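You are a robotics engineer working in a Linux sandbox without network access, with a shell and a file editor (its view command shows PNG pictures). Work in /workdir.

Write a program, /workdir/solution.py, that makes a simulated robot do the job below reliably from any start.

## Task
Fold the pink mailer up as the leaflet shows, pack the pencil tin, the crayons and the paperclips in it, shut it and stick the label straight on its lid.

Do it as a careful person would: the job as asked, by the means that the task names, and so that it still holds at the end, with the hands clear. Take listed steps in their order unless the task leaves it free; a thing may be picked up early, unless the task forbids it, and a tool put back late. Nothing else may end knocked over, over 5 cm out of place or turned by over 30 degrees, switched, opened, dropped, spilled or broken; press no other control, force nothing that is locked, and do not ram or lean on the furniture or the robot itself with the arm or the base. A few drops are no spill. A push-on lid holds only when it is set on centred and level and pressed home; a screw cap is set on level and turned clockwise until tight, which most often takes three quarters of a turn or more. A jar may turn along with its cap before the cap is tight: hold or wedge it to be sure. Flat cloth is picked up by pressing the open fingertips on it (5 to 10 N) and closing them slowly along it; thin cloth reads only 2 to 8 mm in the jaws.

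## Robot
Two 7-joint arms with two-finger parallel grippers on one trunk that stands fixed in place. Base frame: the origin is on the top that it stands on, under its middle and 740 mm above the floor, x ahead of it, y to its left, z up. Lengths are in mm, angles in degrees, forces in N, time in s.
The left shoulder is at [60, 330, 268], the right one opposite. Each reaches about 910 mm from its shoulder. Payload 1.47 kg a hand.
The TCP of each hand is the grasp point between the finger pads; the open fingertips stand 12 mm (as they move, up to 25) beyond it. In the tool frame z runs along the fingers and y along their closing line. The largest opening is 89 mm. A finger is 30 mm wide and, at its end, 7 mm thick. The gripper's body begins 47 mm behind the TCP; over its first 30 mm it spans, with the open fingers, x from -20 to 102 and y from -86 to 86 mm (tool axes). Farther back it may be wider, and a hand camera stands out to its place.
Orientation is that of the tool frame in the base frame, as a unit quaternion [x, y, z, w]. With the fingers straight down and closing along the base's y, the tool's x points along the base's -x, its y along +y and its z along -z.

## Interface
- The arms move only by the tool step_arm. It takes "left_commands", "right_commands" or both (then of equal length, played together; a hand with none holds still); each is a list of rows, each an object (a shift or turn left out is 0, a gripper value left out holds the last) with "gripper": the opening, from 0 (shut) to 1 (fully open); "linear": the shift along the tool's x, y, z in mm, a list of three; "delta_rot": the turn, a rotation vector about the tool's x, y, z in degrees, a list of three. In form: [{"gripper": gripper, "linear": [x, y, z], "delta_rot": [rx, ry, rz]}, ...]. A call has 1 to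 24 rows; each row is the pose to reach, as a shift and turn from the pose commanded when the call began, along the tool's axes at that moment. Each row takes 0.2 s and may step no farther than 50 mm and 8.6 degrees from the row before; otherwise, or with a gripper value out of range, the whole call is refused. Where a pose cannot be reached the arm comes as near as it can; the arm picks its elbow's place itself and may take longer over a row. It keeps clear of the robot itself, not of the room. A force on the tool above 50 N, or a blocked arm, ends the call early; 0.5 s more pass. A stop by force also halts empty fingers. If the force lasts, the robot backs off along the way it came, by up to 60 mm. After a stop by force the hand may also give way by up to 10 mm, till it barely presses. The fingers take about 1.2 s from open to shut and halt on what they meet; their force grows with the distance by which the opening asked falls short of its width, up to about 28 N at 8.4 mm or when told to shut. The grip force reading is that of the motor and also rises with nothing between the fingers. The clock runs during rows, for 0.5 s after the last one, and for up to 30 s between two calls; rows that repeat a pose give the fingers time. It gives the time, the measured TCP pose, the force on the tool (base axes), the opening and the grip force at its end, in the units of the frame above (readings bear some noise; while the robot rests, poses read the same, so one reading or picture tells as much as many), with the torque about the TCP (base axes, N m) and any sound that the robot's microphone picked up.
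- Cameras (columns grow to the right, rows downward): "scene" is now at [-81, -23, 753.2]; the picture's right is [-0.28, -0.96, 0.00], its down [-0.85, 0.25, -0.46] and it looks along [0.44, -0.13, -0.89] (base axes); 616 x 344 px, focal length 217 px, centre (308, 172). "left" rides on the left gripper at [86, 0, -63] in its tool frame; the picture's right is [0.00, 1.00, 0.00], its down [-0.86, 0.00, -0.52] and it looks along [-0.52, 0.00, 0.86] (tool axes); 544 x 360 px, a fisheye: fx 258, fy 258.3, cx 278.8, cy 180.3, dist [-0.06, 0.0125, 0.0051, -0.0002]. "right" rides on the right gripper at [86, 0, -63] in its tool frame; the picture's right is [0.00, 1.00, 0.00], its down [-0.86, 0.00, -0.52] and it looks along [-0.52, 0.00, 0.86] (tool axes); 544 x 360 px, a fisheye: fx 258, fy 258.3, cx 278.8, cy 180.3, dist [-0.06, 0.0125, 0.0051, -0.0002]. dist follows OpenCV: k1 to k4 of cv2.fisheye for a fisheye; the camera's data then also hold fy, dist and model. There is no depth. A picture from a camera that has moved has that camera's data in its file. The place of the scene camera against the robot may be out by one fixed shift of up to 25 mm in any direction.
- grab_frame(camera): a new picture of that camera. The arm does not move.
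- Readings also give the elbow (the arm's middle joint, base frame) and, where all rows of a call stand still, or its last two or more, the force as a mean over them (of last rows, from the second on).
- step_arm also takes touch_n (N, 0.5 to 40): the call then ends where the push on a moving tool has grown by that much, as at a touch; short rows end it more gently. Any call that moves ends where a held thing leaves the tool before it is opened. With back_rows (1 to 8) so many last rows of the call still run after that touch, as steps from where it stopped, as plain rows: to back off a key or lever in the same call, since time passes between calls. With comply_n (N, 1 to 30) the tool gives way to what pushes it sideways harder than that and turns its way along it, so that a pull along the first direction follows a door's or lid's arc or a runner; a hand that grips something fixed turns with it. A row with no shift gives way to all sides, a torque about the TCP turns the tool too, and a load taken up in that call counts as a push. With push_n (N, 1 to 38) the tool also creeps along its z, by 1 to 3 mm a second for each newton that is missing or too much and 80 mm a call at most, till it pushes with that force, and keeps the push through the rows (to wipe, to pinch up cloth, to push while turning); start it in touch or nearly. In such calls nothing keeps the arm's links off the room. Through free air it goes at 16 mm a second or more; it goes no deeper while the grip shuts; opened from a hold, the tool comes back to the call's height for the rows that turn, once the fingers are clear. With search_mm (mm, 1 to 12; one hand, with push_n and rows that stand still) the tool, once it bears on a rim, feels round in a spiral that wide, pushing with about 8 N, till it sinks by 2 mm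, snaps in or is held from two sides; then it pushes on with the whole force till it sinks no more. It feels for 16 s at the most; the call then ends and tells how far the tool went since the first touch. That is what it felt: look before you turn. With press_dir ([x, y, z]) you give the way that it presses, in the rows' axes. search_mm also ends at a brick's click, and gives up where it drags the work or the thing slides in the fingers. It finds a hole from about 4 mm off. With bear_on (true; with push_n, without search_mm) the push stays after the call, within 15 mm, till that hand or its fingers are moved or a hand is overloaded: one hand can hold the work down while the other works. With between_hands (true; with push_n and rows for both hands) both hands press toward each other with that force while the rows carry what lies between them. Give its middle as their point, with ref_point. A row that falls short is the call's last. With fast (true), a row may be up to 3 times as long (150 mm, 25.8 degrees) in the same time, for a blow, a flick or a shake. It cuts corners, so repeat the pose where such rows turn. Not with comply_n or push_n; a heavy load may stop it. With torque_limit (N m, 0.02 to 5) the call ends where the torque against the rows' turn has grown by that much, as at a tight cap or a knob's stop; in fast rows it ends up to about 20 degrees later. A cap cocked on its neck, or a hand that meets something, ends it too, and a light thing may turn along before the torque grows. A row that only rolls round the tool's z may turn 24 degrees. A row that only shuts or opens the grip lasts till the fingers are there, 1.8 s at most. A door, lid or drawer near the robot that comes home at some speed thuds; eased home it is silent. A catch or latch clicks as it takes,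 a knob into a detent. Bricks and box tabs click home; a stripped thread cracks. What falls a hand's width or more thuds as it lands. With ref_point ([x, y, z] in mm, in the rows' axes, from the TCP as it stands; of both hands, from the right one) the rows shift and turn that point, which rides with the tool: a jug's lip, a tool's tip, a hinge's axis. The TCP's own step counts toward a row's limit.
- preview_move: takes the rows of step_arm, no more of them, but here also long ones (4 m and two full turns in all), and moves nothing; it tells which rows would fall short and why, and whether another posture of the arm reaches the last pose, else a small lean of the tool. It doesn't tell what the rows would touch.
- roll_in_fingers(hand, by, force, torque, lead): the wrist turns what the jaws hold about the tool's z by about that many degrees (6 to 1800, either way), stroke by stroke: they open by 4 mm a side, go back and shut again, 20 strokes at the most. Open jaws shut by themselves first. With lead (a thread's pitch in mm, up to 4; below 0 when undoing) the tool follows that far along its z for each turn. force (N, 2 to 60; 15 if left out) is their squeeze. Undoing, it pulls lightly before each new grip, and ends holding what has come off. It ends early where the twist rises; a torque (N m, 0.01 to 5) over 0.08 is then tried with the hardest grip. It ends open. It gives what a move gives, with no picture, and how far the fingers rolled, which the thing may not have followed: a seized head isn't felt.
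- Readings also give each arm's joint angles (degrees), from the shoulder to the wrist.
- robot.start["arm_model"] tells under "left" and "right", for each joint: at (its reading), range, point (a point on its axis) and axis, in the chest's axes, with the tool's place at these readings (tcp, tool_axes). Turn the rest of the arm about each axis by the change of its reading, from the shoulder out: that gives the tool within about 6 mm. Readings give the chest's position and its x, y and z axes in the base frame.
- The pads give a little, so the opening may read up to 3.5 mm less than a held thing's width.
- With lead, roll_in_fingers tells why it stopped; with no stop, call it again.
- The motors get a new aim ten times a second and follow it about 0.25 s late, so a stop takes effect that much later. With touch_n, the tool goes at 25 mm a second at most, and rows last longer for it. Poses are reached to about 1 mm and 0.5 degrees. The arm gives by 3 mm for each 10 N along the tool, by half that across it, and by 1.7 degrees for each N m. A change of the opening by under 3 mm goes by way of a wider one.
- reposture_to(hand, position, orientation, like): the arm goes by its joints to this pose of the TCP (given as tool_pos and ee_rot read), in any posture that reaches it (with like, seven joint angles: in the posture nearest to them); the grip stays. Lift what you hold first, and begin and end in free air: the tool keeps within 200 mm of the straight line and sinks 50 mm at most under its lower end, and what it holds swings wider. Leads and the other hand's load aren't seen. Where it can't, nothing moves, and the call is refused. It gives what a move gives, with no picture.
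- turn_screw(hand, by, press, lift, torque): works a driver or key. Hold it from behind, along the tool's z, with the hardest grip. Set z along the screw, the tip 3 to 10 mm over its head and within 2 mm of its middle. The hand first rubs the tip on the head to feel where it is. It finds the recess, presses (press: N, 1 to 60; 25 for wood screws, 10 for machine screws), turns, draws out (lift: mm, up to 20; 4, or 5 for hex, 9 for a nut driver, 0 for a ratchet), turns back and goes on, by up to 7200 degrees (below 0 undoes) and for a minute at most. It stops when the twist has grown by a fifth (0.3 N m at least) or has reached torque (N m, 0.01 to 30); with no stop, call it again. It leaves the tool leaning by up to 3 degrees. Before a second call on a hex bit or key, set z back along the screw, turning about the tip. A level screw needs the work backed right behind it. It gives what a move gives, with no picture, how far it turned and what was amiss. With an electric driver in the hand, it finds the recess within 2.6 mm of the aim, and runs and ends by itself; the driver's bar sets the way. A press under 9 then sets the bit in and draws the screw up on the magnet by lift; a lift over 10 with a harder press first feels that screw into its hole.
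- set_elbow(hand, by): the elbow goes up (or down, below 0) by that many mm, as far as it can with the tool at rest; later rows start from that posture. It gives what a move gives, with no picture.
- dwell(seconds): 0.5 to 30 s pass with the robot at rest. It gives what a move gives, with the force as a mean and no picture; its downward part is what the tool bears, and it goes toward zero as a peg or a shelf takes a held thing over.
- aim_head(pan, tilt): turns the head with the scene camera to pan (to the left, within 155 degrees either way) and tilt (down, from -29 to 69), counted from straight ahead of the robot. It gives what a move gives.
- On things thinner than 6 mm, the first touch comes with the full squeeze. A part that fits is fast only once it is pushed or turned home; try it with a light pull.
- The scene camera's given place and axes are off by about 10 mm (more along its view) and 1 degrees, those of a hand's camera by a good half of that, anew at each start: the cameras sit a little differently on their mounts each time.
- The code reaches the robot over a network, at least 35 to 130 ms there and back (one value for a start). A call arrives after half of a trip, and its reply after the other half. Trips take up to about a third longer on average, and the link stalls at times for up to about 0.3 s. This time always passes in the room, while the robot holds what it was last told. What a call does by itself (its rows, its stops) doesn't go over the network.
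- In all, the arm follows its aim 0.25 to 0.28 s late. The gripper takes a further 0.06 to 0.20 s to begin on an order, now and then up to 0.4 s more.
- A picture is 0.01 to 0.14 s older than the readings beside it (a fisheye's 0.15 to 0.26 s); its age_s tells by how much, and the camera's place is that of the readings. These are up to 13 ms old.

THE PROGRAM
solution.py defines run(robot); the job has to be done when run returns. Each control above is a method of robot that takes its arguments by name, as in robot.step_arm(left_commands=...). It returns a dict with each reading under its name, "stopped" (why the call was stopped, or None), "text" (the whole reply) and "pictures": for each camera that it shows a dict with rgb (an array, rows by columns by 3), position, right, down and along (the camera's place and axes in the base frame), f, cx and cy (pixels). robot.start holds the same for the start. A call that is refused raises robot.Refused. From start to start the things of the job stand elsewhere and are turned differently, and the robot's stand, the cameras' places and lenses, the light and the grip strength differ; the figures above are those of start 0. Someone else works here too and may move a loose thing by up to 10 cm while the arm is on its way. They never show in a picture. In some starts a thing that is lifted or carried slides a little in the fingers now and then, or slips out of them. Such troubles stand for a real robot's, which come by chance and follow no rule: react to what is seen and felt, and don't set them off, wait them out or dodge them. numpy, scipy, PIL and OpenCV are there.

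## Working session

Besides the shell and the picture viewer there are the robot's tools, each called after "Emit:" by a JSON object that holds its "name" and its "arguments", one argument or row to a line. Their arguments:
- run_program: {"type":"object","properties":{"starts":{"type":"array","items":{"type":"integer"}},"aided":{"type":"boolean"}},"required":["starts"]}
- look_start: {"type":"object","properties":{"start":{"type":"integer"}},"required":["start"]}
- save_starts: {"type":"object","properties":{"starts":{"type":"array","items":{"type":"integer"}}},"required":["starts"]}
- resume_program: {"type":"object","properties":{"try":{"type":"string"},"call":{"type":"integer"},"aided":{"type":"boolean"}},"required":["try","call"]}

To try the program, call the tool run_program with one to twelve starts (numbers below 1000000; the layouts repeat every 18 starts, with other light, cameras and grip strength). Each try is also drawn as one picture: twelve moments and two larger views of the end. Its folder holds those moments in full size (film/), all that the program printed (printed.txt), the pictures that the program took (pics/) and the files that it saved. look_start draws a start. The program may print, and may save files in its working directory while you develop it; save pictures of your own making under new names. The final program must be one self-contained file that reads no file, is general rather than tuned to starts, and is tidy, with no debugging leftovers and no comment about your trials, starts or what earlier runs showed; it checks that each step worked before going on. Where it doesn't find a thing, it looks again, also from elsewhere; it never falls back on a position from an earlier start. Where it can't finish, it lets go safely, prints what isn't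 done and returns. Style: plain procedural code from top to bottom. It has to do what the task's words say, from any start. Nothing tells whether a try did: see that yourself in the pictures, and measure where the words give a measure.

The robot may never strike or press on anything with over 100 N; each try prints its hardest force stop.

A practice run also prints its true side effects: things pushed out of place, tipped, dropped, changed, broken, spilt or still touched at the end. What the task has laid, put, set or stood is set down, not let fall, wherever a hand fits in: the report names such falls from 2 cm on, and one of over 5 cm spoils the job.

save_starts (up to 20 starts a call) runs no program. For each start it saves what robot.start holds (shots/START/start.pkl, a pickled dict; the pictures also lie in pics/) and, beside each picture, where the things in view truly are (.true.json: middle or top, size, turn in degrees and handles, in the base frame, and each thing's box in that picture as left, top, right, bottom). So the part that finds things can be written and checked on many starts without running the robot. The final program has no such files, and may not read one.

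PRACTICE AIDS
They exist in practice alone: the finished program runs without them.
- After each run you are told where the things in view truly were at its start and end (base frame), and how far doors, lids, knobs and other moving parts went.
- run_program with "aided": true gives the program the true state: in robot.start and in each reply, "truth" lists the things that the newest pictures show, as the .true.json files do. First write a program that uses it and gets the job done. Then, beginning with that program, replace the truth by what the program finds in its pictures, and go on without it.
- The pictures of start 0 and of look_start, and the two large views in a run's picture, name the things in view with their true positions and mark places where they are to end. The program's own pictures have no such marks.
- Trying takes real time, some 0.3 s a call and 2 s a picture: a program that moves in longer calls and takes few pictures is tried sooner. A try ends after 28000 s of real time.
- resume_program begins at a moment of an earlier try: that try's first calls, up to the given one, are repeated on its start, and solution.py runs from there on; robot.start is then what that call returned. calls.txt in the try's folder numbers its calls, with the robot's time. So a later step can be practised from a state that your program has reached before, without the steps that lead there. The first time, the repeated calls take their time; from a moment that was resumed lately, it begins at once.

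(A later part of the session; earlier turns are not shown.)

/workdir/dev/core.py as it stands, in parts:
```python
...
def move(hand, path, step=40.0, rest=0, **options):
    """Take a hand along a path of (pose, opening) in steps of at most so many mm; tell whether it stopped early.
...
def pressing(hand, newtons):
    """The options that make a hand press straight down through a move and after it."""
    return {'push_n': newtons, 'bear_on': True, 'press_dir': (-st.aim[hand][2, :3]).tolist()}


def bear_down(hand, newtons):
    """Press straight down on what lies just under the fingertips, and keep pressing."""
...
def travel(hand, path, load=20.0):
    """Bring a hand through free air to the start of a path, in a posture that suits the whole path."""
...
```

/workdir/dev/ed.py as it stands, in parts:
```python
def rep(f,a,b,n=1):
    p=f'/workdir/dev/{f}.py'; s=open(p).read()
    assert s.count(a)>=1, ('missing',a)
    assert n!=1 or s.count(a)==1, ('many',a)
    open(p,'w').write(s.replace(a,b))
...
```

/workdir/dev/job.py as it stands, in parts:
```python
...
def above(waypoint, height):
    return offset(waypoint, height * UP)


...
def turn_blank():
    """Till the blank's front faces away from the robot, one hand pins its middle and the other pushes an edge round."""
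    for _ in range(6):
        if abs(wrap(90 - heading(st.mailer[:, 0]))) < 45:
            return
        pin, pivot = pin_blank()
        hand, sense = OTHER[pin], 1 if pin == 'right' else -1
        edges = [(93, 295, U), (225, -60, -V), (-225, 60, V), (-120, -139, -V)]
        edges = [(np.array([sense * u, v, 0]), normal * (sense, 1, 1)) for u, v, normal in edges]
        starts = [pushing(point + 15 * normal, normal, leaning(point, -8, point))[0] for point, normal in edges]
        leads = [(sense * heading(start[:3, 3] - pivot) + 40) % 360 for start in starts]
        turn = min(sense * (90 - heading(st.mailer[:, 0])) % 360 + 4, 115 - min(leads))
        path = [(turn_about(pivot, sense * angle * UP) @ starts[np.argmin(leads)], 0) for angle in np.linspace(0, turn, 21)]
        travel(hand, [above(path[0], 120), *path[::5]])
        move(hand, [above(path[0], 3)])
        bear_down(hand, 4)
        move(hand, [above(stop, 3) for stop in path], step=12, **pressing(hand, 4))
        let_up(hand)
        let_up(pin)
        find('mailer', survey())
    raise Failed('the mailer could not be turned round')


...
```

```bash
cd /workdir && cat dev/dbg.py dev/lg.py dev/lk.py dev/ed.py && python dev/lg.py 069_start87 45 62
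```

```text
# ================================================================ DEV ONLY
import pickle, builtins, time as _time, traceback
LOG=[]; TR={}; SHOWN={}
def P(*a):
    with open('out.txt','a') as f: builtins.print(*a,file=f)
class Spy:
    def __init__(s,r):
        s.r=r; s.start=dict(r.start); s.Refused=r.Refused; s.n=0; s.shots=[]; s.t=r.start.get('time',0)
        s.start.setdefault('arm_model',MODEL); s.seen(s.start)
    def seen(s,r):
        s.t=r.get('time',s.t)
        for t in r.get('truth',[]): TR[t['name'].replace('pink mailer ','')]=dict(t,t=s.t)
    def __getattr__(s,name):
        def f(**kw):
            try: r=getattr(s.r,name)(**kw)
            except s.r.Refused as e:
                s.n+=1; P(f'  #{s.n} REFUSED',name,str(e)[:150],np.round(kw.get('position',0)),np.round(kw.get('like',0))); raise
            s.n+=1; s.seen(r)
            if name=='grab_frame': s.shots.append(r['pictures'][kw['camera']])
            LOG.append((s.n,name,kw,{k:v for k,v in r.items() if k not in('pictures','text')}))
            ex={k:v for k,v in r.items() if not k.startswith(('left_','right_','chest','head','left joints','right joints','stopped','stops so')) and k not in('text','time','truth','pictures','taken')}
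            if ex: P(f'  #{s.n} EXTRA',str(ex)[:250])
            if r.get('stopped') and 'as was asked' not in r['stopped']: P(f'  #{s.n} STOP',r['stopped'][:130])
            if name=='reposture_to':
                d=np.array(r[kw['hand']+'_joint angles'])-kw['like']
                if abs(d).max()>15: P(f'  #{s.n} posture',kw['hand'],np.round(kw['like']),'got',r[kw['hand']+'_joint angles'])
            return r
        return f
MODEL= {'left': {'at': [41.91, 4.95, 7.93, 95.48, -0.69, 79.62, -130.06], 'range': [[-175.0, 175.0], [-116.0, 118.0], [-175.0, 175.0], [-3.0, 181.0], [-175.0, 175.0], [-95.0, 178.0], [-175.0, 175.0]], 'point': [[60.0, 330.0, 0.0], [60.0, 330.0, 0.0], [78.8, 313.1, 291.9], [112.5, 273.1, 287.5], [339.1, 5.2, 302.0], [339.1, 5.2, 302.0], [388.0, -53.0, 205.0]], 'axis': [[0.0, 0.0, -1.0], [0.668, 0.7442, 0.0], [-0.0642, 0.0576, -0.9963], [0.7639, 0.6452, -0.0119], [-0.6331, 0.7528, 0.1802], [0.7654, 0.6436, 0.0], [0.0, 0.0, 1.0]], 'slides': [False, False, False, False, False, False, False], 'tcp': [388.0, -53.0, 55.2], 'tool_axes': [[-1.0, 0.0, 0.0], [0.0, 1.0, 0.0], [0.0, 0.0, -1.0]]}, 'right': {'at': [-89.46, -14.88, 0.58, 124.01, 0.15, 70.87, 91.05], 'range': [[-175.0, 175.0], [-116.0, 118.0], [-175.0, 175.0], [-3.0, 181.0], [-175.0, 175.0], [-95.0, 178.0], [-175.0, 175.0]], 'point': [[60.0, -330.0, 0.0], [60.0, -330.0, 0.0], [59.3, -254.8, 283.2], [60.3, -305.5, 296.7], [66.9, -654.4, 257.6], [66.9, -654.4, 257.6], [68.3, -730.4, 160.6]], 'axis': [[0.0, 0.0, 1.0], [1.0, 0.0095, 0.0], [-0.0024, 0.2567, 0.9665], [0.9998, 0.0193, -0.0026], [0.0173, -0.9446, -0.3278], [0.9998, 0.0184, 0.0], [0.0, 0.0, -1.0]], 'slides': [False, False, False, False, False, False, False], 'tcp': [68.3, -730.4, 10.8], 'tool_axes': [[-1.0, 0.0, 0.0], [0.0, 1.0, 0.0],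 [0.0, 0.0, -1.0]]}}
FLAT={'pink mailer':(0,0),'front wall':(0,-64),'back wall':(0,64),'right outer wall':(108,0),'left outer wall':(-108,0)}
def true_frame():
    now=st.robot.t; A=[];B=[];w=0
    for n,uv in FLAT.items():
        if n in TR and TR[n]['t']==now:
            A.append(complex(*uv)); B.append(complex(*TR[n].get('pivot',TR[n]['centre'])[:2]))
            if 'axis' in TR[n]: w+=4000*complex(*TR[n]['axis'][:2])/(complex(*uv)/abs(complex(*uv))*-1j)
    if not A: return None
    A=np.array(A);B=np.array(B); w+=np.sum((B-B.mean())*np.conj(A-A.mean()))
    if TR['pink mailer']['t']==now: w+=3000*np.exp(1j*np.radians(TR['pink mailer']['yaw']))
    w/=abs(w); c=B.mean()-w*A.mean()
    return flat_pose(c.real,c.imag,np.degrees(np.angle(w)))
SH={'front wall':'F','back wall':'B','lid':'L','tuck flap':'T'}
for _s in('left','right'):
    for _n,_k in (('front ear','fe'),('back ear','be'),('outer wall','o'),('wall top','t'),('inner wall','i'),('lid wing','w')): SH[_s+' '+_n]=('+' if _s=='right' else '-')+_k
EV=[]; STATES={}; FIT=[]; VIEWS=[]; RESUME=None
def D(tag):
    now=st.robot.t; T=true_frame(); B=st.mailer; s=''; E=None
    if T is not None: E=np.linalg.inv(B)@T; E=(E[0,3],E[1,3],heading(E[:,0])); s="d(%.0f,%.0f,%.1f)"%E
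    m=TR.get('pink mailer')
    if m and m['t']==now and (m['tilt']>1 or m['centre'][2]>3): s+=f" z{m['centre'][2]:.0f} tilt{m['tilt']}"
    for n in ('lid','left back ear','right back ear'):
        if 'back wall' in TR and TR['back wall']['t']!=now and n in TR and TR[n]['t']==now:
            q=carry(np.linalg.inv(B if T is None else T),TR[n]['pivot']); TR['back wall']=dict(TR['back wall'],t=now+1e-9,now=heading((q[1]-64,q[2]-1.5))); break
    ch=[n for n in SH if n in TR and abs(TR[n]['now']-SHOWN.get(n,0))>2]
    a=' '.join(f"{SH[n]}{TR[n]['now']:.0f}" for n in ch); SHOWN.update({n:TR[n]['now'] for n in ch})
    f=' '.join(h[0].upper()+str((B[:3,:3].T@force(h)).round(1).tolist()).replace(' ','') for h in HANDS if np.linalg.norm(force(h))>(.4 if 'overb' in tag else 2))
    P(f"#{st.robot.n} {now:.0f}s {tag} {s} {a} {f}")
    EV.append(dict(n=st.robot.n,t=now,tag=tag,err=E,truth=dict(TR),mailer=B,folds=dict(st.folds),F={h:B[:3,:3].T@force(h) for h in HANDS}))
    STATES[st.robot.n]=pickle.dumps({k:v for k,v in vars(st).items() if k not in('robot','reading')})
    if m and m['centre'][2]<-10: raise Failed('fell')
def key(k): return k[0] if isinstance(k,str) else '-+'[k[1]>0]+k[0][0]
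def hook(name):
    g=globals()[name]
    def f(*a,**k):
        n0=len(FIT); r=g(*a,**k); x=' '.join(str(v)[:5] for v in a[:1] if isinstance(v,(str,int)))
        if isinstance(r,(bool,np.bool_)): x+=' ok' if r else ' NO'
        if name=='see_mailer': x+=f" q{FIT[-1]:.2f}{'!'*(len(FIT)-n0-1)} <"+' '.join(f'{key(n)}{v:.0f}' for n,v in st.folds.items() if n in a[1:])+'>'
        if name=='spot':
            x+=f' q{max(FIT[n0:]):.2f}'
            if r and a[0] in TR: t=TR[a[0]]; p=st.places[a[0]]; x+=' e(%.0f,%.0f,%.0f)'%(*(p[:2,3]-t['centre'][:2]),wrap(heading(p[:,0])-t['yaw'],360 if a[0]=='label' else 180))
        if name=='feel_edge': x+=' bite%.0f z%.1f'%(r[0],tip_height(a[0]))
        if name=='choose_workplace': x+=' %.0f,%.0f,%.0f'%(*r[-1][:2,3],heading(r[-1][:,0]))+' gap%.0f'%min(room((carry(p,np.vstack([np.linspace(f,np.roll(f,1,0),20).reshape(-1,3) for f in mailer_faces({'front':90})])+7*UP)[None],0),list(st.blocks.values()))[0] for p in r)
        if name=='turn_blank': x+=' %.0f,%.0f,%.0f'%(*st.mailer[:2,3],heading(st.mailer[:,0]))+(' leaflet %s %.0f'%(st.blocks['leaflet'][0][:3,3].round(),heading(st.blocks['leaflet'][0][:,0])) if 'leaflet' in st.blocks else '')
        if name=='see_label': x+=' q%.2f %s'%(FIT[-1],None if r is None else r.round(1))
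        if name=='plan_peeling': x+=str(r)
        if name=='plan_grasp': x+=f' {r[0]} lean{np.degrees(np.arccos(-r[1][2,2])):.0f} {r[2]}'+(' ASIDE%.0f,%.0f'%tuple(r[3][:2,3]))*r[4]
        if name in('pack','stick_label','peel_label'):
            t=TR.get(a[0] if a else 'label')
            if t: x+=f" at{carry(np.linalg.inv(st.mailer),t['centre']).round()} yaw{wrap(t['yaw']-heading(st.mailer[:,0])):.0f} tilt{t['tilt']}"
        D(name+' '+x); return r
    globals()[name]=f
for _n in 'turn_blank spot see_mailer take_front_wall overbend feel_edge prise raise_front_wall choose_workplace move_to_workplace fold_ears_at raise_side right_lid roll_side pack crease_tuck_flap lower_lid press_lid_home plan_grasp plan_peeling see_label peel_label stick_label'.split(): hook(_n)
_fit=fit_outline
def fit_outline(*a,**k):
    r=_fit(*a,**k); FIT.append(r[1]); return r
_look=look
def look(*c):
    n=len(st.robot.shots); r=_look(*c)
    pickle.dump(dict(shots=st.robot.shots[n:],cams=c,reading={k:v for k,v in st.reading.items() if k not in('pictures','text')},truth=dict(TR),frame=true_frame(),st={k:v for k,v in vars(st).items() if k not in('robot','reading')}),open(f'look{st.robot.n:03d}.pkl','wb')); return r
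_run=run
def run(robot):
    t0=_time.time(); robot=Spy(robot); bp=builtins.print
    globals()['print']=lambda *a:(bp(*a),P(*a))
    try:
        if RESUME:
            vars(st).update(pickle.loads(RESUME)); st.robot=robot; wait(0.5); resumed()
        else: _run(robot)
    except Exception: P(traceback.format_exc()[-900:])
    P('end',round(robot.t),'real',round(_time.time()-t0),'cpu',round(_time.process_time()))
    pickle.dump(LOG,open('log.pkl','wb')); pickle.dump((EV,STATES),open('ev.pkl','wb'))
"""python dev/lg.py run_dir from to : calls with tip positions in the mailer frame"""
import sys,pickle,numpy as np
sys.path.insert(0,'/workdir'); import solution as S
from scipy.spatial.transform import Rotation as R
d='/workdir/runs/'+sys.argv[1]; L=pickle.load(open(d+'/log.pkl','rb')); EV,ST=pickle.load(open(d+'/ev.pkl','rb'))
a,b=int(sys.argv[2]),int(sys.argv[3]); J=len(sys.argv)>4; last={}
for n,name,kw,r in L:
    tr={S.SH[t['name'].replace('pink mailer ','')]:t['now'] for t in r.get('truth',[]) if t['name'].replace('pink mailer ','') in S.SH}
    ch=' '.join(f'{k}{v:.0f}' for k,v in tr.items() if abs(v-last.get(k,0))>1.5); last.update({k:v for k,v in tr.items() if abs(v-last.get(k,0))>1.5})
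    if not a<=n<=b or name=='grab_frame': continue
    M=[e for e in EV if e['n']<=n][-1]['mailer']; out=''
    hs=[h for h in S.HANDS if h+'_commands' in kw or kw.get('hand')==h]
    for h in hs:
        T=S.pose(r[h+'_tool_pos'],R.from_quat(r[h+'_ee_rot']).as_matrix()); w=r[h+'_width']; tip=S.carry(np.linalg.inv(M)@T,(0,0,S.tip_reach(min(w,89))))
        F=M[:3,:3].T@r.get(h+'_mean force',r[h+'_contact_force'])
        out+=f"{h[0].upper()} tip{tip.round(1).tolist()} w{w:.0f} F{F.round(1).tolist()}".replace(', ',',')+(' '+str(np.round(r[h+'_joint angles']).astype(int).tolist()).replace(', ',',') if J else '')
    print(n,name[:4],f"{r['time']:.0f}",out,' '.join(k for k in kw if k.endswith('_n')),ch,(r.get('stopped') or '')[:40],r.get('heard',''))
"""offline access to lookNNN.pkl"""
import sys,pickle,numpy as np,cv2
sys.path.insert(0,'/workdir'); import solution as S
from solution import *
from PIL import Image
class R:
    def grab_frame(s,camera): return {'pictures':{camera:s.shots.pop(0)}}
def lk(run,n,state=True):
    d=pickle.load(open(f'/workdir/runs/{run}/look{n:03d}.pkl','rb'))
    if state: vars(st).update(d['st'])
    st.reading=d['reading']; st.robot=R(); st.robot.shots=list(d['shots']); lk.d=d
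    return [take_picture(c) for c in d['cams']]
def draw(view,faces=None,colour=None,scale=1):
    im=np.uint8(np.clip(view.rgb*200,0,255)) if colour is None else np.uint8(np.repeat(view.looks[colour][...,None],3,2)*255)
    im=cv2.resize(im,None,fx=scale,fy=scale)
    for f in faces or []:
        rim=np.linspace(f,np.roll(f,-1,0),8,endpoint=False,axis=1).reshape(-1,3)
        cv2.polylines(im,[np.int32(((project(view,rim)+.5)*scale-.5).clip(-3000,3000)*16)],True,(0,255,0),1,cv2.LINE_AA,4)
    return im
def show(ims,cols=2):
    h=max(i.shape[0] for i in ims); w=max(i.shape[1] for i in ims); o=np.zeros((h*-(-len(ims)//cols),w*cols,3),np.uint8)
    for k,i in enumerate(ims): o[k//cols*h:k//cols*h+i.shape[0],k%cols*w:k%cols*w+i.shape[1]]=i
    Image.fromarray(o).save('/workdir/pics/a.png')
def rep(f,a,b,n=1):
    p=f'/workdir/dev/{f}.py'; s=open(p).read()
    assert s.count(a)>=1, ('missing',a)
    assert n!=1 or s.count(a)==1, ('many',a)
    open(p,'w').write(s.replace(a,b))
def func(f,name,new):
    import re
    p=f'/workdir/dev/{f}.py'; s=open(p).read()
    m=re.search(r'^def '+name+r'\(.*?(?=^\S|\Z)',s[:].replace('def '+name+'(','def '+name+'(',1),re.S|re.M)
    i=s.index('def '+name+'('); m=re.search(r'\n\n\n',s[i:]); j=i+m.start() if m else len(s)-1
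    open(p,'w').write(s[:i]+new.strip('\n')+s[j:] if new.strip() else s[:i]+s[j+3:])
45 repo 102 R tip[196.9,297.4,314.8] w0 F[-0.2,-0.5,0.0]    
46 dwel 103     
50 repo 107 R tip[0.5,55.6,137.1] w0 F[0.1,0.1,0.2]    
51 step 108 R tip[-0.7,53.7,10.9] w0 F[0.2,-0.3,-0.6]    
52 step 110 R tip[-0.5,54.3,4.6] w0 F[-0.5,-2.1,11.8] comply_n push_n   
53 step 112 R tip[4.5,52.5,4.7] w0 F[-5.8,2.9,13.1] push_n   
54 repo 115 L tip[231.8,-94.9,120.0] w0 F[1.0,0.3,-1.1]    
55 step 116 L tip[229.0,-95.3,2.3] w0 F[0.1,0.5,1.8]   stopped in row 3 (left hand): the force  
56 step 118 L tip[229.2,-95.4,2.3] w0 F[-0.9,1.7,3.7] comply_n push_n   
57 step 124 L tip[264.3,130.0,2.3] w0 F[0.6,-3.1,4.3] push_n   
58 step 128 L tip[163.5,269.8,2.0] w0 F[3.7,-2.1,4.1] push_n   
59 step 130 L tip[160.3,268.5,24.9] w0 F[-0.2,-0.8,0.5]    
60 step 131 L tip[162.2,268.1,130.3] w0 F[0.3,0.6,-0.5]    
61 step 132 R tip[4.8,53.2,29.7] w0 F[0.2,-0.3,0.8]    
62 step 134 R tip[7.1,49.9,132.9] w0 F[-0.1,0.3,0.3]    
```

```bash
cd /workdir && cat dev/see.py
```

```text
# ---------------------------------------------------------------- shapes

def slab(u0, u1, v0, v1, z=0.0):
    return np.array([(u0, v0, z), (u1, v0, z), (u1, v1, z), (u0, v1, z)], float)


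def cuboid(length, breadth, height, v=0.0):
    foot, top = (slab(-length / 2, length / 2, v - breadth / 2, v + breadth / 2, z) for z in (0, height))
    return [top] + [np.array([foot[i - 1], foot[i], top[i], top[i - 1]]) for i in range(4)]


GOODS = {'crayons': ('yellow', (95, 48, 17)), 'paperclips': ('blue', (75, 48, 16)), 'pencil tin': ('green', (125, 50, 16))}
FEEDER = {'white': [slab(-50, 50, -50, 50, 75)], 'dark': cuboid(119, 108, 73.5, 37)}


def mailer_panels(folds):
    """Each panel's pose and its outline in the flat blank, for given angles of the creases."""
    def across(v, name):
        return turn_about((0, v, 1.5), np.sign(v) * folds.get(name, 0) * U)

    def along(u, name):
        return turn_about((side * u, 0, 1.5), -side * folds.get((name, side), 0) * V)

    front, back = across(-64, 'front'), across(64, 'back')
    lid = back @ across(139, 'lid')
    ear = np.array([(104.5, 68), (165, 68), (165, 122), (140, 137), (104.5, 137)])
    wing = [(97, 142), (120, 148), (141, 166), (156, 184), (163.5, 202), (163.5, 236), (97, 259)]
    tuck = np.array([(-93, 264), (93, 264), (93, 320), (82, 333.5), (-82, 333.5), (-93, 320)])
    panels = [(pose(), slab(-108, 108, -64, 64)), (front, slab(-104.5, 104.5, -139, -64)),
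              (back, slab(-104.5, 104.5, 64, 139)), (lid, slab(-97, 97, 139, 264)),
              (lid @ across(264, 'tuck'), tuck)]
    for side in (1, -1):
        outer = along(108, 'outer')
        ridge = outer @ along(183, 'ridge')
        panels += [(frame, np.array(outline)[:, :2] * (side, 1)) for frame, outline in (
            (front @ along(104.5, 'front ear'), ear * (1, -1)), (back @ along(104.5, 'back ear'), ear),
            (lid @ along(97, 'wing'), wing), (outer, slab(108, 183, -66, 66)), (ridge, slab(183, 190, -64, 64)),
            (ridge @ along(190, 'inner'), slab(190, 265.5, -60, 60)))]
    return [(frame, np.insert(outline[:, :2], 2, 1.5, axis=1)) for frame, outline in panels]


def mailer_faces(folds):
    return [carry(frame, outline) for frame, outline in mailer_panels(folds)]


def mailer_blocks():
    return [(st.mailer @ frame @ pose((outline.max(0) + outline.min(0)) / 2), np.ptp(outline, axis=0) / 2, 2)
            for frame, outline in mailer_panels(st.folds) if carry(frame, outline)[:, 2].max() > 10]


# ---------------------------------------------------------------- seeing

def robot_balls():
    """Balls that fill the whole robot as it stands, as rows of middle and radius."""
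    balls = [(-25, 0, z, 28) for z in range(60, 700, 25)] + [(-10, 0, 50, 62)]
    for hand in HANDS:
        middles, radii = limb_balls(hand, posture(hand)[None])
        balls += list(np.column_stack([middles[0], radii + 3]))
        balls += [(*st.model[hand]['point'][0][:2], z, 62) for z in range(30, 300, 60)]
    return np.array(balls)


def colour_cast(view, rgb):
    """A camera's colour cast, from the bare table between the robot's arms: that is less red than the card on it."""
    places = np.insert(np.mgrid[0:340:6, -400:400:6].reshape(2, -1).T, 2, 0, axis=1)
    pixels = project(view, places[~hidden(view, places)]).T[::-1]
    colours = np.transpose([map_coordinates(channel, pixels, order=0) for channel in np.moveaxis(rgb, 2, 0)])
    colours = colours[colours.min(1) > 0.5 * np.percentile(colours, 90)]
    casts = colours / colours[:, 1:2]
    bare = abs(casts[:, 0] - np.percentile(casts[:, 0], 12)) < 0.07
    return np.median(casts[bare & (colours.max(1) <= np.median(colours[bare].max(1)))], axis=0)


def take_picture(camera):
    """A new picture, as how much each pixel looks like each of the job's colours, with the camera's data."""
    shot = st.robot.grab_frame(camera=camera)['pictures'][camera]
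    view = SimpleNamespace(
        camera=camera, frame=pose(shot['position'], tool_axes(shot['along'], np.array(shot['right']))), robot=robot_balls(),
        focal=np.array([shot['f'], shot.get('fy', shot['f'])]), centre=np.array([shot['cx'], shot['cy']]), bend=shot.get('dist'))
    rgb = cv2.GaussianBlur(shot['rgb'].astype(np.float32), (0, 0), 0.6)
    if camera not in st.casts:
        st.casts[camera] = colour_cast(view, rgb)
    rgb /= st.casts[camera]
    plain = (np.ptp(rgb, axis=2) < 0.15 * rgb.max(2)) & (rgb.min(2) > 0.45 * np.percentile(rgb, 90))
    rgb /= np.median(rgb[plain, 1]) if plain.mean() > 0.03 else np.percentile(rgb, 90)
    red, blue = (np.log((rgb[..., i] + 0.05) / (rgb[..., 1] + 0.05)) for i in (0, 2))
    rosy = red[(red > 0.06) & (blue > 0) & (rgb.max(2) > 0.4)]
    looks = {'pink': np.minimum(red / np.clip(np.median(np.append(rosy, 0.3)), 0.1, 0.3), (blue + 0.2) / 0.26),
             'green': np.minimum(-red, -blue) / 0.3,
             'yellow': np.minimum.reduce([-blue / 0.9, (-blue - 2 * red - 0.1) / 0.3, (red + 0.15) / 0.15]),
             'blue': np.minimum(-red / 0.25, blue / 0.35),
             'dark': np.minimum((0.78 - rgb.max(2)) / 0.35, 1.7 - (red - blue) / 0.2),
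             'white': np.minimum((rgb.min(2) - 0.35) / 0.55, 2 - np.hypot(red, blue) / 0.11)}
    view.rgb = rgb
    view.looks = {colour: np.clip(look, 0, 1) for colour, look in looks.items()}
    return view


def project(view, points, mount=None):
    """Pixels of points in the base frame; the mount corrects the camera's given pose."""
    mount = st.mounts[view.camera] if mount is None else mount
    local = carry(np.linalg.inv(view.frame @ pose(mount[:3], spin(mount[3:]))), points)
    if view.bend is None:
        return local[..., :2] / np.maximum(local[..., 2:], 1) * view.focal + view.centre
    radius = np.linalg.norm(local[..., :2], axis=-1, keepdims=True) + 1e-9
    angle = np.arctan2(radius, local[..., 2:])
    angle = angle * np.polyval([*view.bend[::-1], 1], np.minimum(angle, 1.5) ** 2)
    return local[..., :2] / radius * angle * view.focal + view.centre


def sample(view, colour, pixels):
    """How much the picture looks like a colour at these pixels; not a number outside the picture."""
    values = map_coordinates(view.looks[colour], np.moveaxis(pixels, -1, 0)[::-1], order=1, cval=np.nan)
    if view.bend is not None:
        values[np.linalg.norm((pixels - view.centre) / view.focal, axis=-1) > 1.04] = np.nan
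    return values


def hidden(view, points):
    """Which points the robot's own parts hide from a camera."""
    eye = view.frame[:3, 3]
    far = np.linalg.norm(points - eye, axis=-1)
    result = np.zeros(far.shape, bool)
    for *middle, radius in view.robot:
        tangent = np.sum((middle - eye) ** 2) - radius ** 2
        if tangent > 300:
            depth = (points - eye) @ (middle - eye) / far
            result |= (depth > np.sqrt(tangent)) & (depth < far)
    return result


def silhouette(view, faces):
    cover = np.zeros(view.looks['pink'].shape, np.uint8)
    for face in faces:
        rim = np.linspace(face, np.roll(face, -1, axis=0), 10, endpoint=False, axis=1).reshape(-1, 3)
        cv2.fillPoly(cover, [np.int32(np.clip(project(view, rim), -3000, 3000) * 16)], 1, shift=4)
    return cover


def outline_marks(view, faces):
    """Marks on the silhouette of some faces: weights on all the corners, pixels, and outward steps in the picture.

    A step is one pixel, or about a millimetre where the camera is close.
    """
    corners = np.vstack(faces)
    weights = np.split(np.eye(len(corners)), np.cumsum([len(face) for face in faces])[:-1])
    marks, ways = [], []
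    for face in weights:
        for a, b in zip(face, np.roll(face, -1, axis=0)):
            count = int(np.linalg.norm((b - a) @ corners) / 5)
            marks += list(np.linspace(a, b, count + 2)[1:-1])
            ways += [unit((b - a) @ corners)] * count
    points = marks @ corners
    pixels = project(view, points)
    steps = (project(view, points + ways) - pixels)[:, ::-1] * (1, -1)
    size = np.maximum(1, 300 / np.linalg.norm(points - view.frame[:3, 3], axis=1))
    steps *= (size / (np.linalg.norm(steps, axis=1) + 1e-9))[:, None]
    cover = np.float32(silhouette(view, faces))
    outward = sum(-np.sign(far) * map_coordinates(cover, (pixels + far * steps).T[::-1], order=0, mode='nearest')
                  for far in (-4, -2, 2, 4)) / 2
    keep = (abs(outward) == 1) & (size < 4) & ~hidden(view, points)
    return np.array(marks)[keep], pixels[keep], steps[keep] * outward[keep, None]


def find_edges(view, colour, faces, reach):
    """Where the colour really ends, within some steps of each mark on the silhouette."""
    marks, pixels, steps = outline_marks(view, faces)
    counts = np.arange(-reach - 3, reach + 3.1, 0.5)
    profiles = sample(view, colour, pixels[:, None] + counts[:, None] * steps[:, None])
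    seen = ~np.isnan(profiles).any(1)
    windows = np.lib.stride_tricks.sliding_window_view(np.nan_to_num(profiles), 13, axis=1)
    drops = windows[..., :6].mean(2) - windows[..., 7:].mean(2)
    best = np.argmax(drops - 0.2 * abs(counts[6:-6]) / reach, axis=1)
    window = windows[np.arange(len(best)), best]
    inside, outside = window[:, :3].max(1), window[:, -3:].min(1)
    found = seen & (inside - outside > 0.45)
    share = np.clip((window[found] - outside[found, None]) / (inside - outside)[found, None], 0, 1)
    offsets = counts[best[found] + 6] + (share.sum(1) - 6.5) / 2
    return SimpleNamespace(view=view, colour=colour, marks=marks[found], seen=seen.sum(),
                           pixels=pixels[found] + offsets[:, None] * steps[found],
                           normals=steps[found] / np.sum(steps[found] ** 2, axis=1, keepdims=True))


def fit_outline(views, model, guess, spread, reaches=(14, 8, 4, 3), calibrate=False):
    """Adjust a model's numbers till its faces, listed by colour, match the pictures, and the cameras' mounts if asked.

    Gives the numbers and the share of the silhouette in view that was found where the model has it.
    """
    count = len(guess)
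    cameras = sorted({view.camera for view in views}) if calibrate else []
    numbers = np.concatenate([guess] + [st.mounts[camera] for camera in cameras])
    prior = np.concatenate([guess, np.zeros(6 * len(cameras))])
    spread = np.concatenate([spread] + [np.repeat((15, 1) if camera == 'scene' else (5, 0.5), 3) for camera in cameras])

    def misses(numbers):
        mounts = dict(st.mounts, **dict(zip(cameras, numbers[count:].reshape(-1, 6))))
        corners = {colour: np.vstack(faces) for colour, faces in model(numbers[:count]).items()}
        return np.concatenate([
            np.sum((project(edge.view, edge.marks @ corners[edge.colour], mounts[edge.view.camera]) - edge.pixels)
                   * edge.normals, axis=1) for edge in edges])

    def costs(numbers):
        miss = misses(numbers) / softness
        return np.concatenate([np.sign(miss) * np.sqrt(np.log1p(miss ** 2)) * softness, 2 * (numbers - prior) / spread])

    for reach in reaches:
        edges = [find_edges(view, *part, reach) for part in model(numbers[:count]).items() for view in views]
        softness = reach / 4
        numbers = least_squares(costs, numbers, x_scale=spread, max_nfev=12).x
        st.mounts.update(zip(cameras, numbers[count:].reshape(-1, 6)))
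    return numbers[:count], np.sum(abs(misses(numbers)) < 1.5) / max(sum(edge.seen for edge in edges), 20)


def top_view(views, colour, height, cell):
    """A map of a colour on a level plane round the robot, how many pictures show each cell, and the cells' places."""
    places = np.insert(np.moveaxis(np.mgrid[-250:750:cell, -900:900:cell], 0, -1) * 1.0, 2, height, axis=-1)
    layers = np.array([np.where(hidden(view, places), np.nan, sample(view, colour, project(view, places))) for view in views])
    shown = np.sum(~np.isnan(layers), axis=0)
    return np.float32(np.nansum(layers, axis=0) / np.maximum(shown, 1)), shown, places


def search(views, parts, height, cell, count):
    """The few poses on a level plane where a pattern of (colour, faces, weight) fits best, as x, y and yaw."""
    maps = {}
    for colour in {part[0] for part in parts}:
        look, shown, places = top_view(views, colour, height, cell)
        maps[colour] = np.where(shown, look, np.float32(0.35))
    half = int(max(np.linalg.norm(np.vstack(faces)[:, :2], axis=1).max() for _, faces, _ in parts) / cell) + 2
    yaws = range(0, 360, 4)
    scores = np.repeat(-np.float32([table_room(places) < 0]), len(yaws), axis=0)
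    for score, yaw in zip(scores, yaws):
        for colour, faces, weight in parts:
            pattern = np.zeros((2 * half + 1, 2 * half + 1), np.float32)
            for face in faces:
                cv2.fillPoly(pattern, [np.int32((carry(flat_pose(0, 0, yaw), face)[:, 1::-1] / cell + half) * 16)], 1, shift=4)
            score += cv2.filter2D(maps[colour], -1, pattern * weight / pattern.sum(), borderType=cv2.BORDER_CONSTANT)
    guesses = []
    for _ in range(count):
        turn, row, column = np.unravel_index(np.argmax(scores), scores.shape)
        guesses.append(np.array([*places[row, column, :2], yaws[turn]]))
        scores[:, np.linalg.norm(places - places[row, column], axis=-1) < 80] = -np.inf
    return guesses


def lying(shape):
    """The model of a rigid thing on the table, whose numbers are its x, y and yaw."""
    return lambda numbers: {colour: [carry(flat_pose(*numbers), face) for face in faces] for colour, faces in shape.items()}


def find_table(views):
    """The edges of the white top that the robot stands on, as rows of outward normal and offset."""
    (white, _, places), (pink, _, _) = (top_view(views, colour, 0, 4) for colour in ('white', 'pink'))
    bare = cv2.morphologyEx(np.uint8(white > 0.5), cv2.MORPH_OPEN, np.ones((11, 11), np.uint8))
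    patches, _ = label_patches(bare | cv2.dilate(np.uint8(pink > 0.7), np.ones((7, 7), np.uint8)))
    near = np.unique(patches[np.linalg.norm(places, axis=-1) < 350])
    return ConvexHull(places[np.isin(patches * bare, near[near > 0]), :2]).equations


def table_room(points):
    """How far points lie inside the table's edges."""
    return -(np.asarray(points)[..., :2] @ st.table[:, :2].T + st.table[:, 2]).max(-1)
```

```bash
cd /workdir && python - <<'E'
import sys; sys.path.insert(0,'dev')
from ed import *
rep('job',"""        edges = [(np.array([sense * u, v, 0]), normal * (sense, 1, 1)) for u, v, normal in edges]""","""        edges = [(np.array([sense * u, v, 10]), normal * (sense, 1, 1)) for u, v, normal in edges]""")
rep('job',"""        travel(hand, [above(path[0], 120), *path[::5]])
        move(hand, [above(path[0], 3)])
        bear_down(hand, 4)
        move(hand, [above(stop, 3) for stop in path], step=12, **pressing(hand, 4))""","""        travel(hand, [above(path[0], 110), *path[::5]])
        move(hand, path[:1])
        bear_down(hand, 4)
        move(hand, path, step=12, **pressing(hand, 4))""")
E
./b core see job dbg && ./f 15 2>&1 | tail -80
```

```text
01:00:38
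15 choose_workplace -1 344,-100,95 gap-8 cra:rlean12cam-40 ASIDEcrar[464. 185.] pap:rlean19cam-59 ASIDEpapr[260. 326.] pen:llean12cam-27 ASIDEpenl[433. 344.] reach_flap<raise_front_wall:1204R=14 crease_back_wall:1272L=16 fold_ears_at:1300L=-9f fold_ears_at:1300R=1 hold_down<hold_flap:977R=21f reach_flap<raise_side:1319R=19f cra:llean12cam118 pap:rlean12cam-59 ASIDEpapr[260. 246.] pap:rlean12cam121 pen:llean12cam153 ASIDEpenl[447. 422.] pen:llean12cam153  peel_label:1753R=17f | robot@raise_back_wall:1257L=-3 robot@crease_back_wall:1272L=8 robot@crease_back_wall:1273L=1 feeder@push_in_ear:1290R=6 feeder@push_in_ear:1291R=3 robot@peel_label:1753R=3 robot@peel_label:1754R=5 | end 958
```

Emit:
{"name": "run_program", "arguments": {
  "starts": [15,33,19,21],
  "aided": true
}}

```text
start 15: the program ran to its end; ended at 393 s after 212 calls; force stops 0; side effects: none; picture: runs/070_start15/film.png
truly, at the start (base frame, mm): pink mailer middle [113.0, -151.0, 2.0], turned -93.0 degrees; pencil tin middle [323.0, 153.0, 8.0], turned 153.0 degrees; pink mailer inside top [117.0, -151.0, 3.0], turned -93.0 degrees; crayons middle [169.0, 237.0, 9.0], turned -62.0 degrees; paperclips middle [69.0, 216.0, 8.0], turned 121.0 degrees; label middle [289.0, -464.0, 75.0], turned -87.0 degrees; leaflet middle [549.0, -125.0, 133.0], turned -91.0 degrees; pink mailer left lid wing middle [321.0, -37.0, 2.0], turned to 0.0 degrees (shut 90.0, open 0.0); pink mailer right lid wing middle [307.0, -287.0, 2.0], turned to 0.0 degrees (shut 90.0, open 0.0); pink mailer tuck flap middle [410.0, -167.0, 2.0], turned to -0.0 degrees (shut 90.0, open 0.0); pink mailer lid middle [314.0, -162.0, 2.0], turned to -0.0 degrees (shut 90.0, open 0.0); label feeder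 middle [322.0, -463.0, 38.0], turned -87.0 degrees; pink mailer right back ear middle [206.0, -290.0, 2.0], turned to 0.0 degrees (shut 90.0, open 0.0); pink mailer left back ear middle [221.0, -23.0, 2.0], turned to 0.0 degrees (shut 90.0, open 0.0); pink mailer back wall middle [215.0, -156.0, 2.0], turned to -0.0 degrees (shut 90.0, open 0.0); pink mailer right outer wall middle [105.0, -297.0, 2.0], turned to -0.0 degrees (shut 90.0, open 0.0)
truly, at the end (base frame, mm): pink mailer middle [339.0, -98.0, 14.0], turned 95.0 degrees; pencil tin middle [404.0, 378.0, 8.0], turned 153.0 degrees; pink mailer inside top [334.0, -98.0, 15.0], turned 95.0 degrees; crayons middle [169.0, 237.0, 9.0], turned -62.0 degrees; paperclips middle [426.0, 221.0, 8.0], turned 123.0 degrees; label middle [289.0, -464.0, 75.0], turned -87.0 degrees; pink mailer left front ear middle [412.0, -226.0, 63.0], turned to -0.9 degrees (shut 90.0, open 0.0); pink mailer left wall top middle [355.0, -284.0, 14.0], turned to -0.1 degrees (shut 90.0, open 0.0); pink mailer left inner wall middle [358.0, -324.0, 15.0], turned to 0.3 degrees (shut 90.0, open 0.0); pink mailer left outer wall middle [351.0, -243.0, 14.0], turned to -0.0 degrees (shut 90.0, open 0.0); pink mailer left back ear middle [251.0, -239.0, 3.0], turned to 0.0 degrees (shut 90.0, open 0.0); pink mailer front wall middle [401.0, -92.0, 64.0], turned to 79.5 degrees (shut 90.0, open 0.0); label feeder middle [322.0, -463.0, 38.0], turned -87.0 degrees; leaflet middle [549.0, -125.0, 133.0], turned -91.0 degrees; pink mailer back wall middle [239.0, -106.0, 3.0], turned to 12.8 degrees (shut 90.0, open 0.0); pink mailer left lid wing middle [150.0, -239.0, 3.0], turned to 0.1 degrees (shut 90.0, open 0.0)
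truly, parts that move: pink mailer left lid wing turns from 90 (shut) to 0 (open) degrees: 0 at the start, 0 to 0.1 on the way, 0.1 at the end; pink mailer right lid wing turns from 90 (shut) to 0 (open) degrees: 0 at the start, 0 to 0.1 on the way, 0.1 at the end; pink mailer tuck flap turns from 90 (shut) to 0 (open) degrees: -0 at the start, -0.1 to -0 on the way, -0.1 at the end; pink mailer lid turns from 90 (shut) to 0 (open) degrees: -0 at the start, -3.4 to 0.3 on the way, -2.6 at the end; pink mailer right back ear turns from 90 (shut) to 0 (open) degrees: 0 at the start, 0 to 0.1 on the way, 0 at the end; pink mailer left back ear turns from 90 (shut) to 0 (open) degrees: 0 at the start, 0 to 0.1 on the way, 0 at the end; pink mailer back wall turns from 90 (shut) to 0 (open) degrees: -0 at the start, -0 to 71.1 on the way, 12.8 at the end; pink mailer right outer wall turns from 90 (shut) to 0 (open) degrees: -0 at the start, -0 to 1.3 on the way, -0 at the end
Stopped: the back wall could not be raised. Not done: folding the mailer, packing it, shutting it, sticking the label on.

start 33: the program ran to its end; ended at 503 s after 277 calls; force stops 2, the hardest at 50 N; side effects: none; picture: runs/070_start33/film.png
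truly, at the start (base frame, mm): pink mailer middle [113.0, -151.0, 2.0], turned -93.0 degrees; pencil tin middle [323.0, 152.0, 8.0], turned 153.0 degrees; pink mailer inside top [117.0, -151.0, 3.0], turned -93.0 degrees; crayons middle [169.0, 237.0, 9.0], turned -62.0 degrees; paperclips middle [69.0, 216.0, 8.0], turned 121.0 degrees; label middle [288.0, -464.0, 75.0], turned -87.0 degrees; label feeder middle [321.0, -463.0, 38.0], turned -87.0 degrees; pink mailer right lid wing middle [307.0, -287.0, 2.0], turned to 0.0 degrees (shut 90.0, open 0.0); leaflet middle [549.0, -125.0, 133.0], turned -91.0 degrees; pink mailer tuck flap middle [410.0, -168.0, 2.0], turned to -0.0 degrees (shut 90.0, open 0.0); pink mailer left lid wing middle [321.0, -37.0, 2.0], turned to 0.0 degrees (shut 90.0, open 0.0); pink mailer lid middle [314.0, -162.0, 2.0], turned to -0.0 degrees (shut 90.0, open 0.0); pink mailer right back ear middle [206.0, -290.0, 2.0], turned to 0.0 degrees (shut 90.0, open 0.0); pink mailer left back ear middle [221.0, -23.0, 2.0], turned to 0.0 degrees (shut 90.0, open 0.0); pink mailer back wall middle [215.0, -157.0, 2.0], turned to -0.0 degrees (shut 90.0, open 0.0); pink mailer right outer wall middle [105.0, -297.0, 2.0], turned to -0.0 degrees (shut 90.0, open 0.0)
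truly, at the end (base frame, mm): pink mailer middle [339.0, -98.0, 15.0], turned 95.0 degrees; pencil tin middle [403.0, 379.0, 8.0], turned 153.0 degrees; pink mailer inside top [335.0, -98.0, 15.0], turned 95.0 degrees; crayons middle [169.0, 237.0, 9.0], turned -62.0 degrees; paperclips middle [430.0, 217.0, 8.0], turned 122.0 degrees; label middle [288.0, -464.0, 75.0], turned -87.0 degrees; pink mailer left front ear middle [413.0, -226.0, 63.0], turned to -0.9 degrees (shut 90.0, open 0.0); pink mailer left wall top middle [356.0, -284.0, 15.0], turned to -0.1 degrees (shut 90.0, open 0.0); pink mailer left inner wall middle [359.0, -324.0, 15.0], turned to 0.4 degrees (shut 90.0, open 0.0); pink mailer left outer wall middle [352.0, -243.0, 15.0], turned to -0.0 degrees (shut 90.0, open 0.0); pink mailer left back ear middle [252.0, -240.0, 3.0], turned to 0.2 degrees (shut 90.0, open 0.0); label feeder middle [321.0, -463.0, 38.0], turned -87.0 degrees; pink mailer front wall middle [401.0, -92.0, 65.0], turned to 79.4 degrees (shut 90.0, open 0.0); leaflet middle [549.0, -125.0, 133.0], turned -91.0 degrees; pink mailer left lid wing middle [151.0, -240.0, 3.0], turned to 0.1 degrees (shut 90.0, open 0.0); pink mailer back wall middle [239.0, -106.0, 3.0], turned to 12.9 degrees (shut 90.0, open 0.0)
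truly, parts that move: pink mailer right lid wing turns from 90 (shut) to 0 (open) degrees: 0 at the start, 0 to 0.1 on the way, 0.1 at the end; pink mailer tuck flap turns from 90 (shut) to 0 (open) degrees: -0 at the start, -0.1 to -0 on the way, -0.1 at the end; pink mailer left lid wing turns from 90 (shut) to 0 (open) degrees: 0 at the start, 0 to 0.2 on the way, 0.1 at the end; pink mailer lid turns from 90 (shut) to 0 (open) degrees: -0 at the start, -2.7 to 0.3 on the way, -2.7 at the end; pink mailer right back ear turns from 90 (shut) to 0 (open) degrees: 0 at the start, 0 to 0.1 on the way, 0.1 at the end; pink mailer left back ear turns from 90 (shut) to 0 (open) degrees: 0 at the start, 0 to 0.2 on the way, 0.2 at the end; pink mailer back wall turns from 90 (shut) to 0 (open) degrees: -0 at the start, -0 to 71.5 on the way, 12.9 at the end; pink mailer right outer wall turns from 90 (shut) to 0 (open) degrees: -0 at the start, -0 to 1.1 on the way, -0 at the end
Stopped: the back wall could not be raised. Not done: folding the mailer, packing it, shutting it, sticking the label on.

start 19: the program ran to its end; ended at 893 s after 502 calls; force stops 0; side effects: none; picture: runs/070_start19/film.png
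truly, at the start (base frame, mm): pink mailer middle [244.0, -110.0, 2.0], turned 92.0 degrees; pencil tin middle [252.0, -567.0, 8.0], turned 101.0 degrees; pink mailer inside top [240.0, -110.0, 3.0], turned 92.0 degrees; crayons middle [196.0, -428.0, 9.0], turned -13.0 degrees; paperclips middle [354.0, -405.0, 8.0], turned -129.0 degrees; label middle [89.0, 185.0, 75.0], turned 112.0 degrees; pink mailer front wall middle [346.0, -107.0, 2.0], turned to 0.0 degrees (shut 90.0, open 0.0); pink mailer right front ear middle [341.0, 27.0, 2.0], turned to -0.0 degrees (shut 90.0, open 0.0); pink mailer left front ear middle [349.0, -241.0, 2.0], turned to -0.0 degrees (shut 90.0, open 0.0); pink mailer right outer wall middle [240.0, 36.0, 2.0], turned to -0.0 degrees (shut 90.0, open 0.0); pink mailer right wall top middle [239.0, 77.0, 2.0], turned to 0.0 degrees (shut 90.0, open 0.0); pink mailer right inner wall middle [238.0, 117.0, 2.0], turned to 0.0 degrees (shut 90.0, open 0.0); pink mailer left outer wall middle [249.0, -256.0, 2.0], turned to -0.0 degrees (shut 90.0, open 0.0); pink mailer right back ear middle [140.0, 21.0, 2.0], turned to 0.0 degrees (shut 90.0, open 0.0); pink mailer back wall middle [143.0, -113.0, 2.0], turned to -0.0 degrees (shut 90.0, open 0.0); pink mailer left wall top middle [250.0, -297.0, 2.0], turned to 0.0 degrees (shut 90.0, open 0.0)
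truly, at the end (base frame, mm): label middle [356.0, -37.0, 76.0], turned 86.0 degrees; pink mailer left wall top middle [349.0, -155.0, 77.0], turned to 83.2 degrees (shut 90.0, open 0.0); pink mailer left outer wall middle [348.0, -158.0, 39.0], turned to 89.7 degrees (shut 90.0, open 0.0); pink mailer left inner wall middle [349.0, -151.0, 40.0], turned to 96.2 degrees (shut 90.0, open 0.0); pink mailer left lid wing middle [348.0, -142.0, 46.0], turned to 100.5 degrees (shut 90.0, open 0.0); pink mailer right wall top middle [363.0, 55.0, 77.0], turned to 82.9 degrees (shut 90.0, open 0.0); pink mailer lid middle [355.0, -50.0, 74.0], turned to 91.1 degrees (shut 90.0, open 0.0); pink mailer right outer wall middle [363.0, 58.0, 39.0], turned to 89.7 degrees (shut 90.0, open 0.0); pink mailer front wall middle [420.0, -55.0, 39.0], turned to 89.2 degrees (shut 90.0, open 0.0); pink mailer tuck flap middle [417.0, -54.0, 38.0], turned to 88.6 degrees (shut 90.0, open 0.0); pink mailer right inner wall middle [362.0, 51.0, 40.0], turned to 96.5 degrees (shut 90.0, open 0.0)
truly, parts that move: pink mailer front wall turns from 90 (shut) to 0 (open) degrees: 0 at the start, 0 to 138 on the way, 89.2 at the end; pink mailer right front ear turns from 90 (shut) to 0 (open) degrees: -0 at the start, -4.7 to 145.5 on the way, 89.6 at the end; pink mailer left front ear turns from 90 (shut) to 0 (open) degrees: -0 at the start, -4.7 to 148.1 on the way, 89.6 at the end; pink mailer right outer wall turns from 90 (shut) to 0 (open) degrees: -0 at the start, -0.1 to 90.3 on the way, 89.7 at the end; pink mailer right wall top turns from 90 (shut) to 0 (open) degrees: 0 at the start, 0 to 82.9 on the way, 82.9 at the end; pink mailer right inner wall turns from 90 (shut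) to 0 (open) degrees: 0 at the start, 0 to 109 on the way, 96.5 at the end; pink mailer left outer wall turns from 90 (shut) to 0 (open) degrees: -0 at the start, -0.1 to 92.9 on the way, 89.7 at the end; pink mailer right back ear turns from 90 (shut) to 0 (open) degrees: 0 at the start, -71.4 to 153.8 on the way, 89.6 at the end
The mailer is folded, packed, shut and labelled.

start 21: the program ran to its end; ended at 658 s after 378 calls; force stops 0; side effects: none; picture: runs/070_start21/film.png
truly, at the start (base frame, mm): pink mailer middle [314.0, 82.0, 2.0], turned 85.0 degrees; pencil tin middle [-3.0, -163.0, 8.0], turned -160.0 degrees; pink mailer inside top [310.0, 83.0, 3.0], turned 85.0 degrees; crayons middle [171.0, -269.0, 9.0], turned -67.0 degrees; paperclips middle [343.0, -298.0, 8.0], turned -35.0 degrees; pink mailer right front ear middle [426.0, 206.0, 2.0], turned to -0.0 degrees (shut 90.0, open 0.0); pink mailer right outer wall middle [327.0, 228.0, 2.0], turned to -0.0 degrees (shut 90.0, open 0.0); pink mailer right wall top middle [331.0, 268.0, 2.0], turned to 0.0 degrees (shut 90.0, open 0.0); pink mailer right inner wall middle [335.0, 308.0, 2.0], turned to 0.0 degrees (shut 90.0, open 0.0); pink mailer left front ear middle [401.0, -60.0, 2.0], turned to -0.0 degrees (shut 90.0, open 0.0); pink mailer front wall middle [415.0, 73.0, 2.0], turned to 0.0 degrees (shut 90.0, open 0.0); pink mailer left inner wall middle [293.0, -144.0, 2.0], turned to 0.0 degrees (shut 90.0, open 0.0); pink mailer left wall top middle [296.0, -104.0, 2.0], turned to 0.0 degrees (shut 90.0, open 0.0); pink mailer right back ear middle [226.0, 225.0, 2.0], turned to 0.0 degrees (shut 90.0, open 0.0); pink mailer left outer wall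 middle [300.0, -63.0, 2.0], turned to 0.0 degrees (shut 90.0, open 0.0); pink mailer back wall middle [213.0, 92.0, 2.0], turned to -0.0 degrees (shut 90.0, open 0.0)
truly, at the end (base frame, mm): pink mailer middle [356.0, 120.0, 2.0], turned 94.0 degrees; pencil tin middle [-3.0, -163.0, 8.0], turned -160.0 degrees; crayons middle [77.0, -270.0, 9.0], turned -64.0 degrees; paperclips middle [343.0, -298.0, 8.0], turned -35.0 degrees; label middle [97.0, 487.0, 75.0], turned 99.0 degrees
truly, parts that move: pink mailer right front ear turns from 90 (shut) to 0 (open) degrees: -0 at the start, -5.4 to 152.6 on the way, 89.6 at the end; pink mailer right outer wall turns from 90 (shut) to 0 (open) degrees: -0 at the start, -0.1 to 90.3 on the way, 89.7 at the end; pink mailer right wall top turns from 90 (shut) to 0 (open) degrees: 0 at the start, 0 to 99.5 on the way, 80.8 at the end; pink mailer right inner wall turns from 90 (shut) to 0 (open) degrees: 0 at the start, 0 to 109.1 on the way, 98.6 at the end; pink mailer left front ear turns from 90 (shut) to 0 (open) degrees: -0 at the start, -5.4 to 146 on the way, 89.6 at the end; pink mailer front wall turns from 90 (shut) to 0 (open) degrees: 0 at the start, 0 to 138.4 on the way, 89.6 at the end; pink mailer left inner wall turns from 90 (shut) to 0 (open) degrees: 0 at the start, 0 to 109.9 on the way, 98.5 at the end; pink mailer left wall top turns from 90 (shut) to 0 (open) degrees: 0 at the start, 0 to 80.9 on the way, 80.8 at the end
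Stopped: the crayons could not be packed. Not done: packing it, shutting it, sticking the label on.
```

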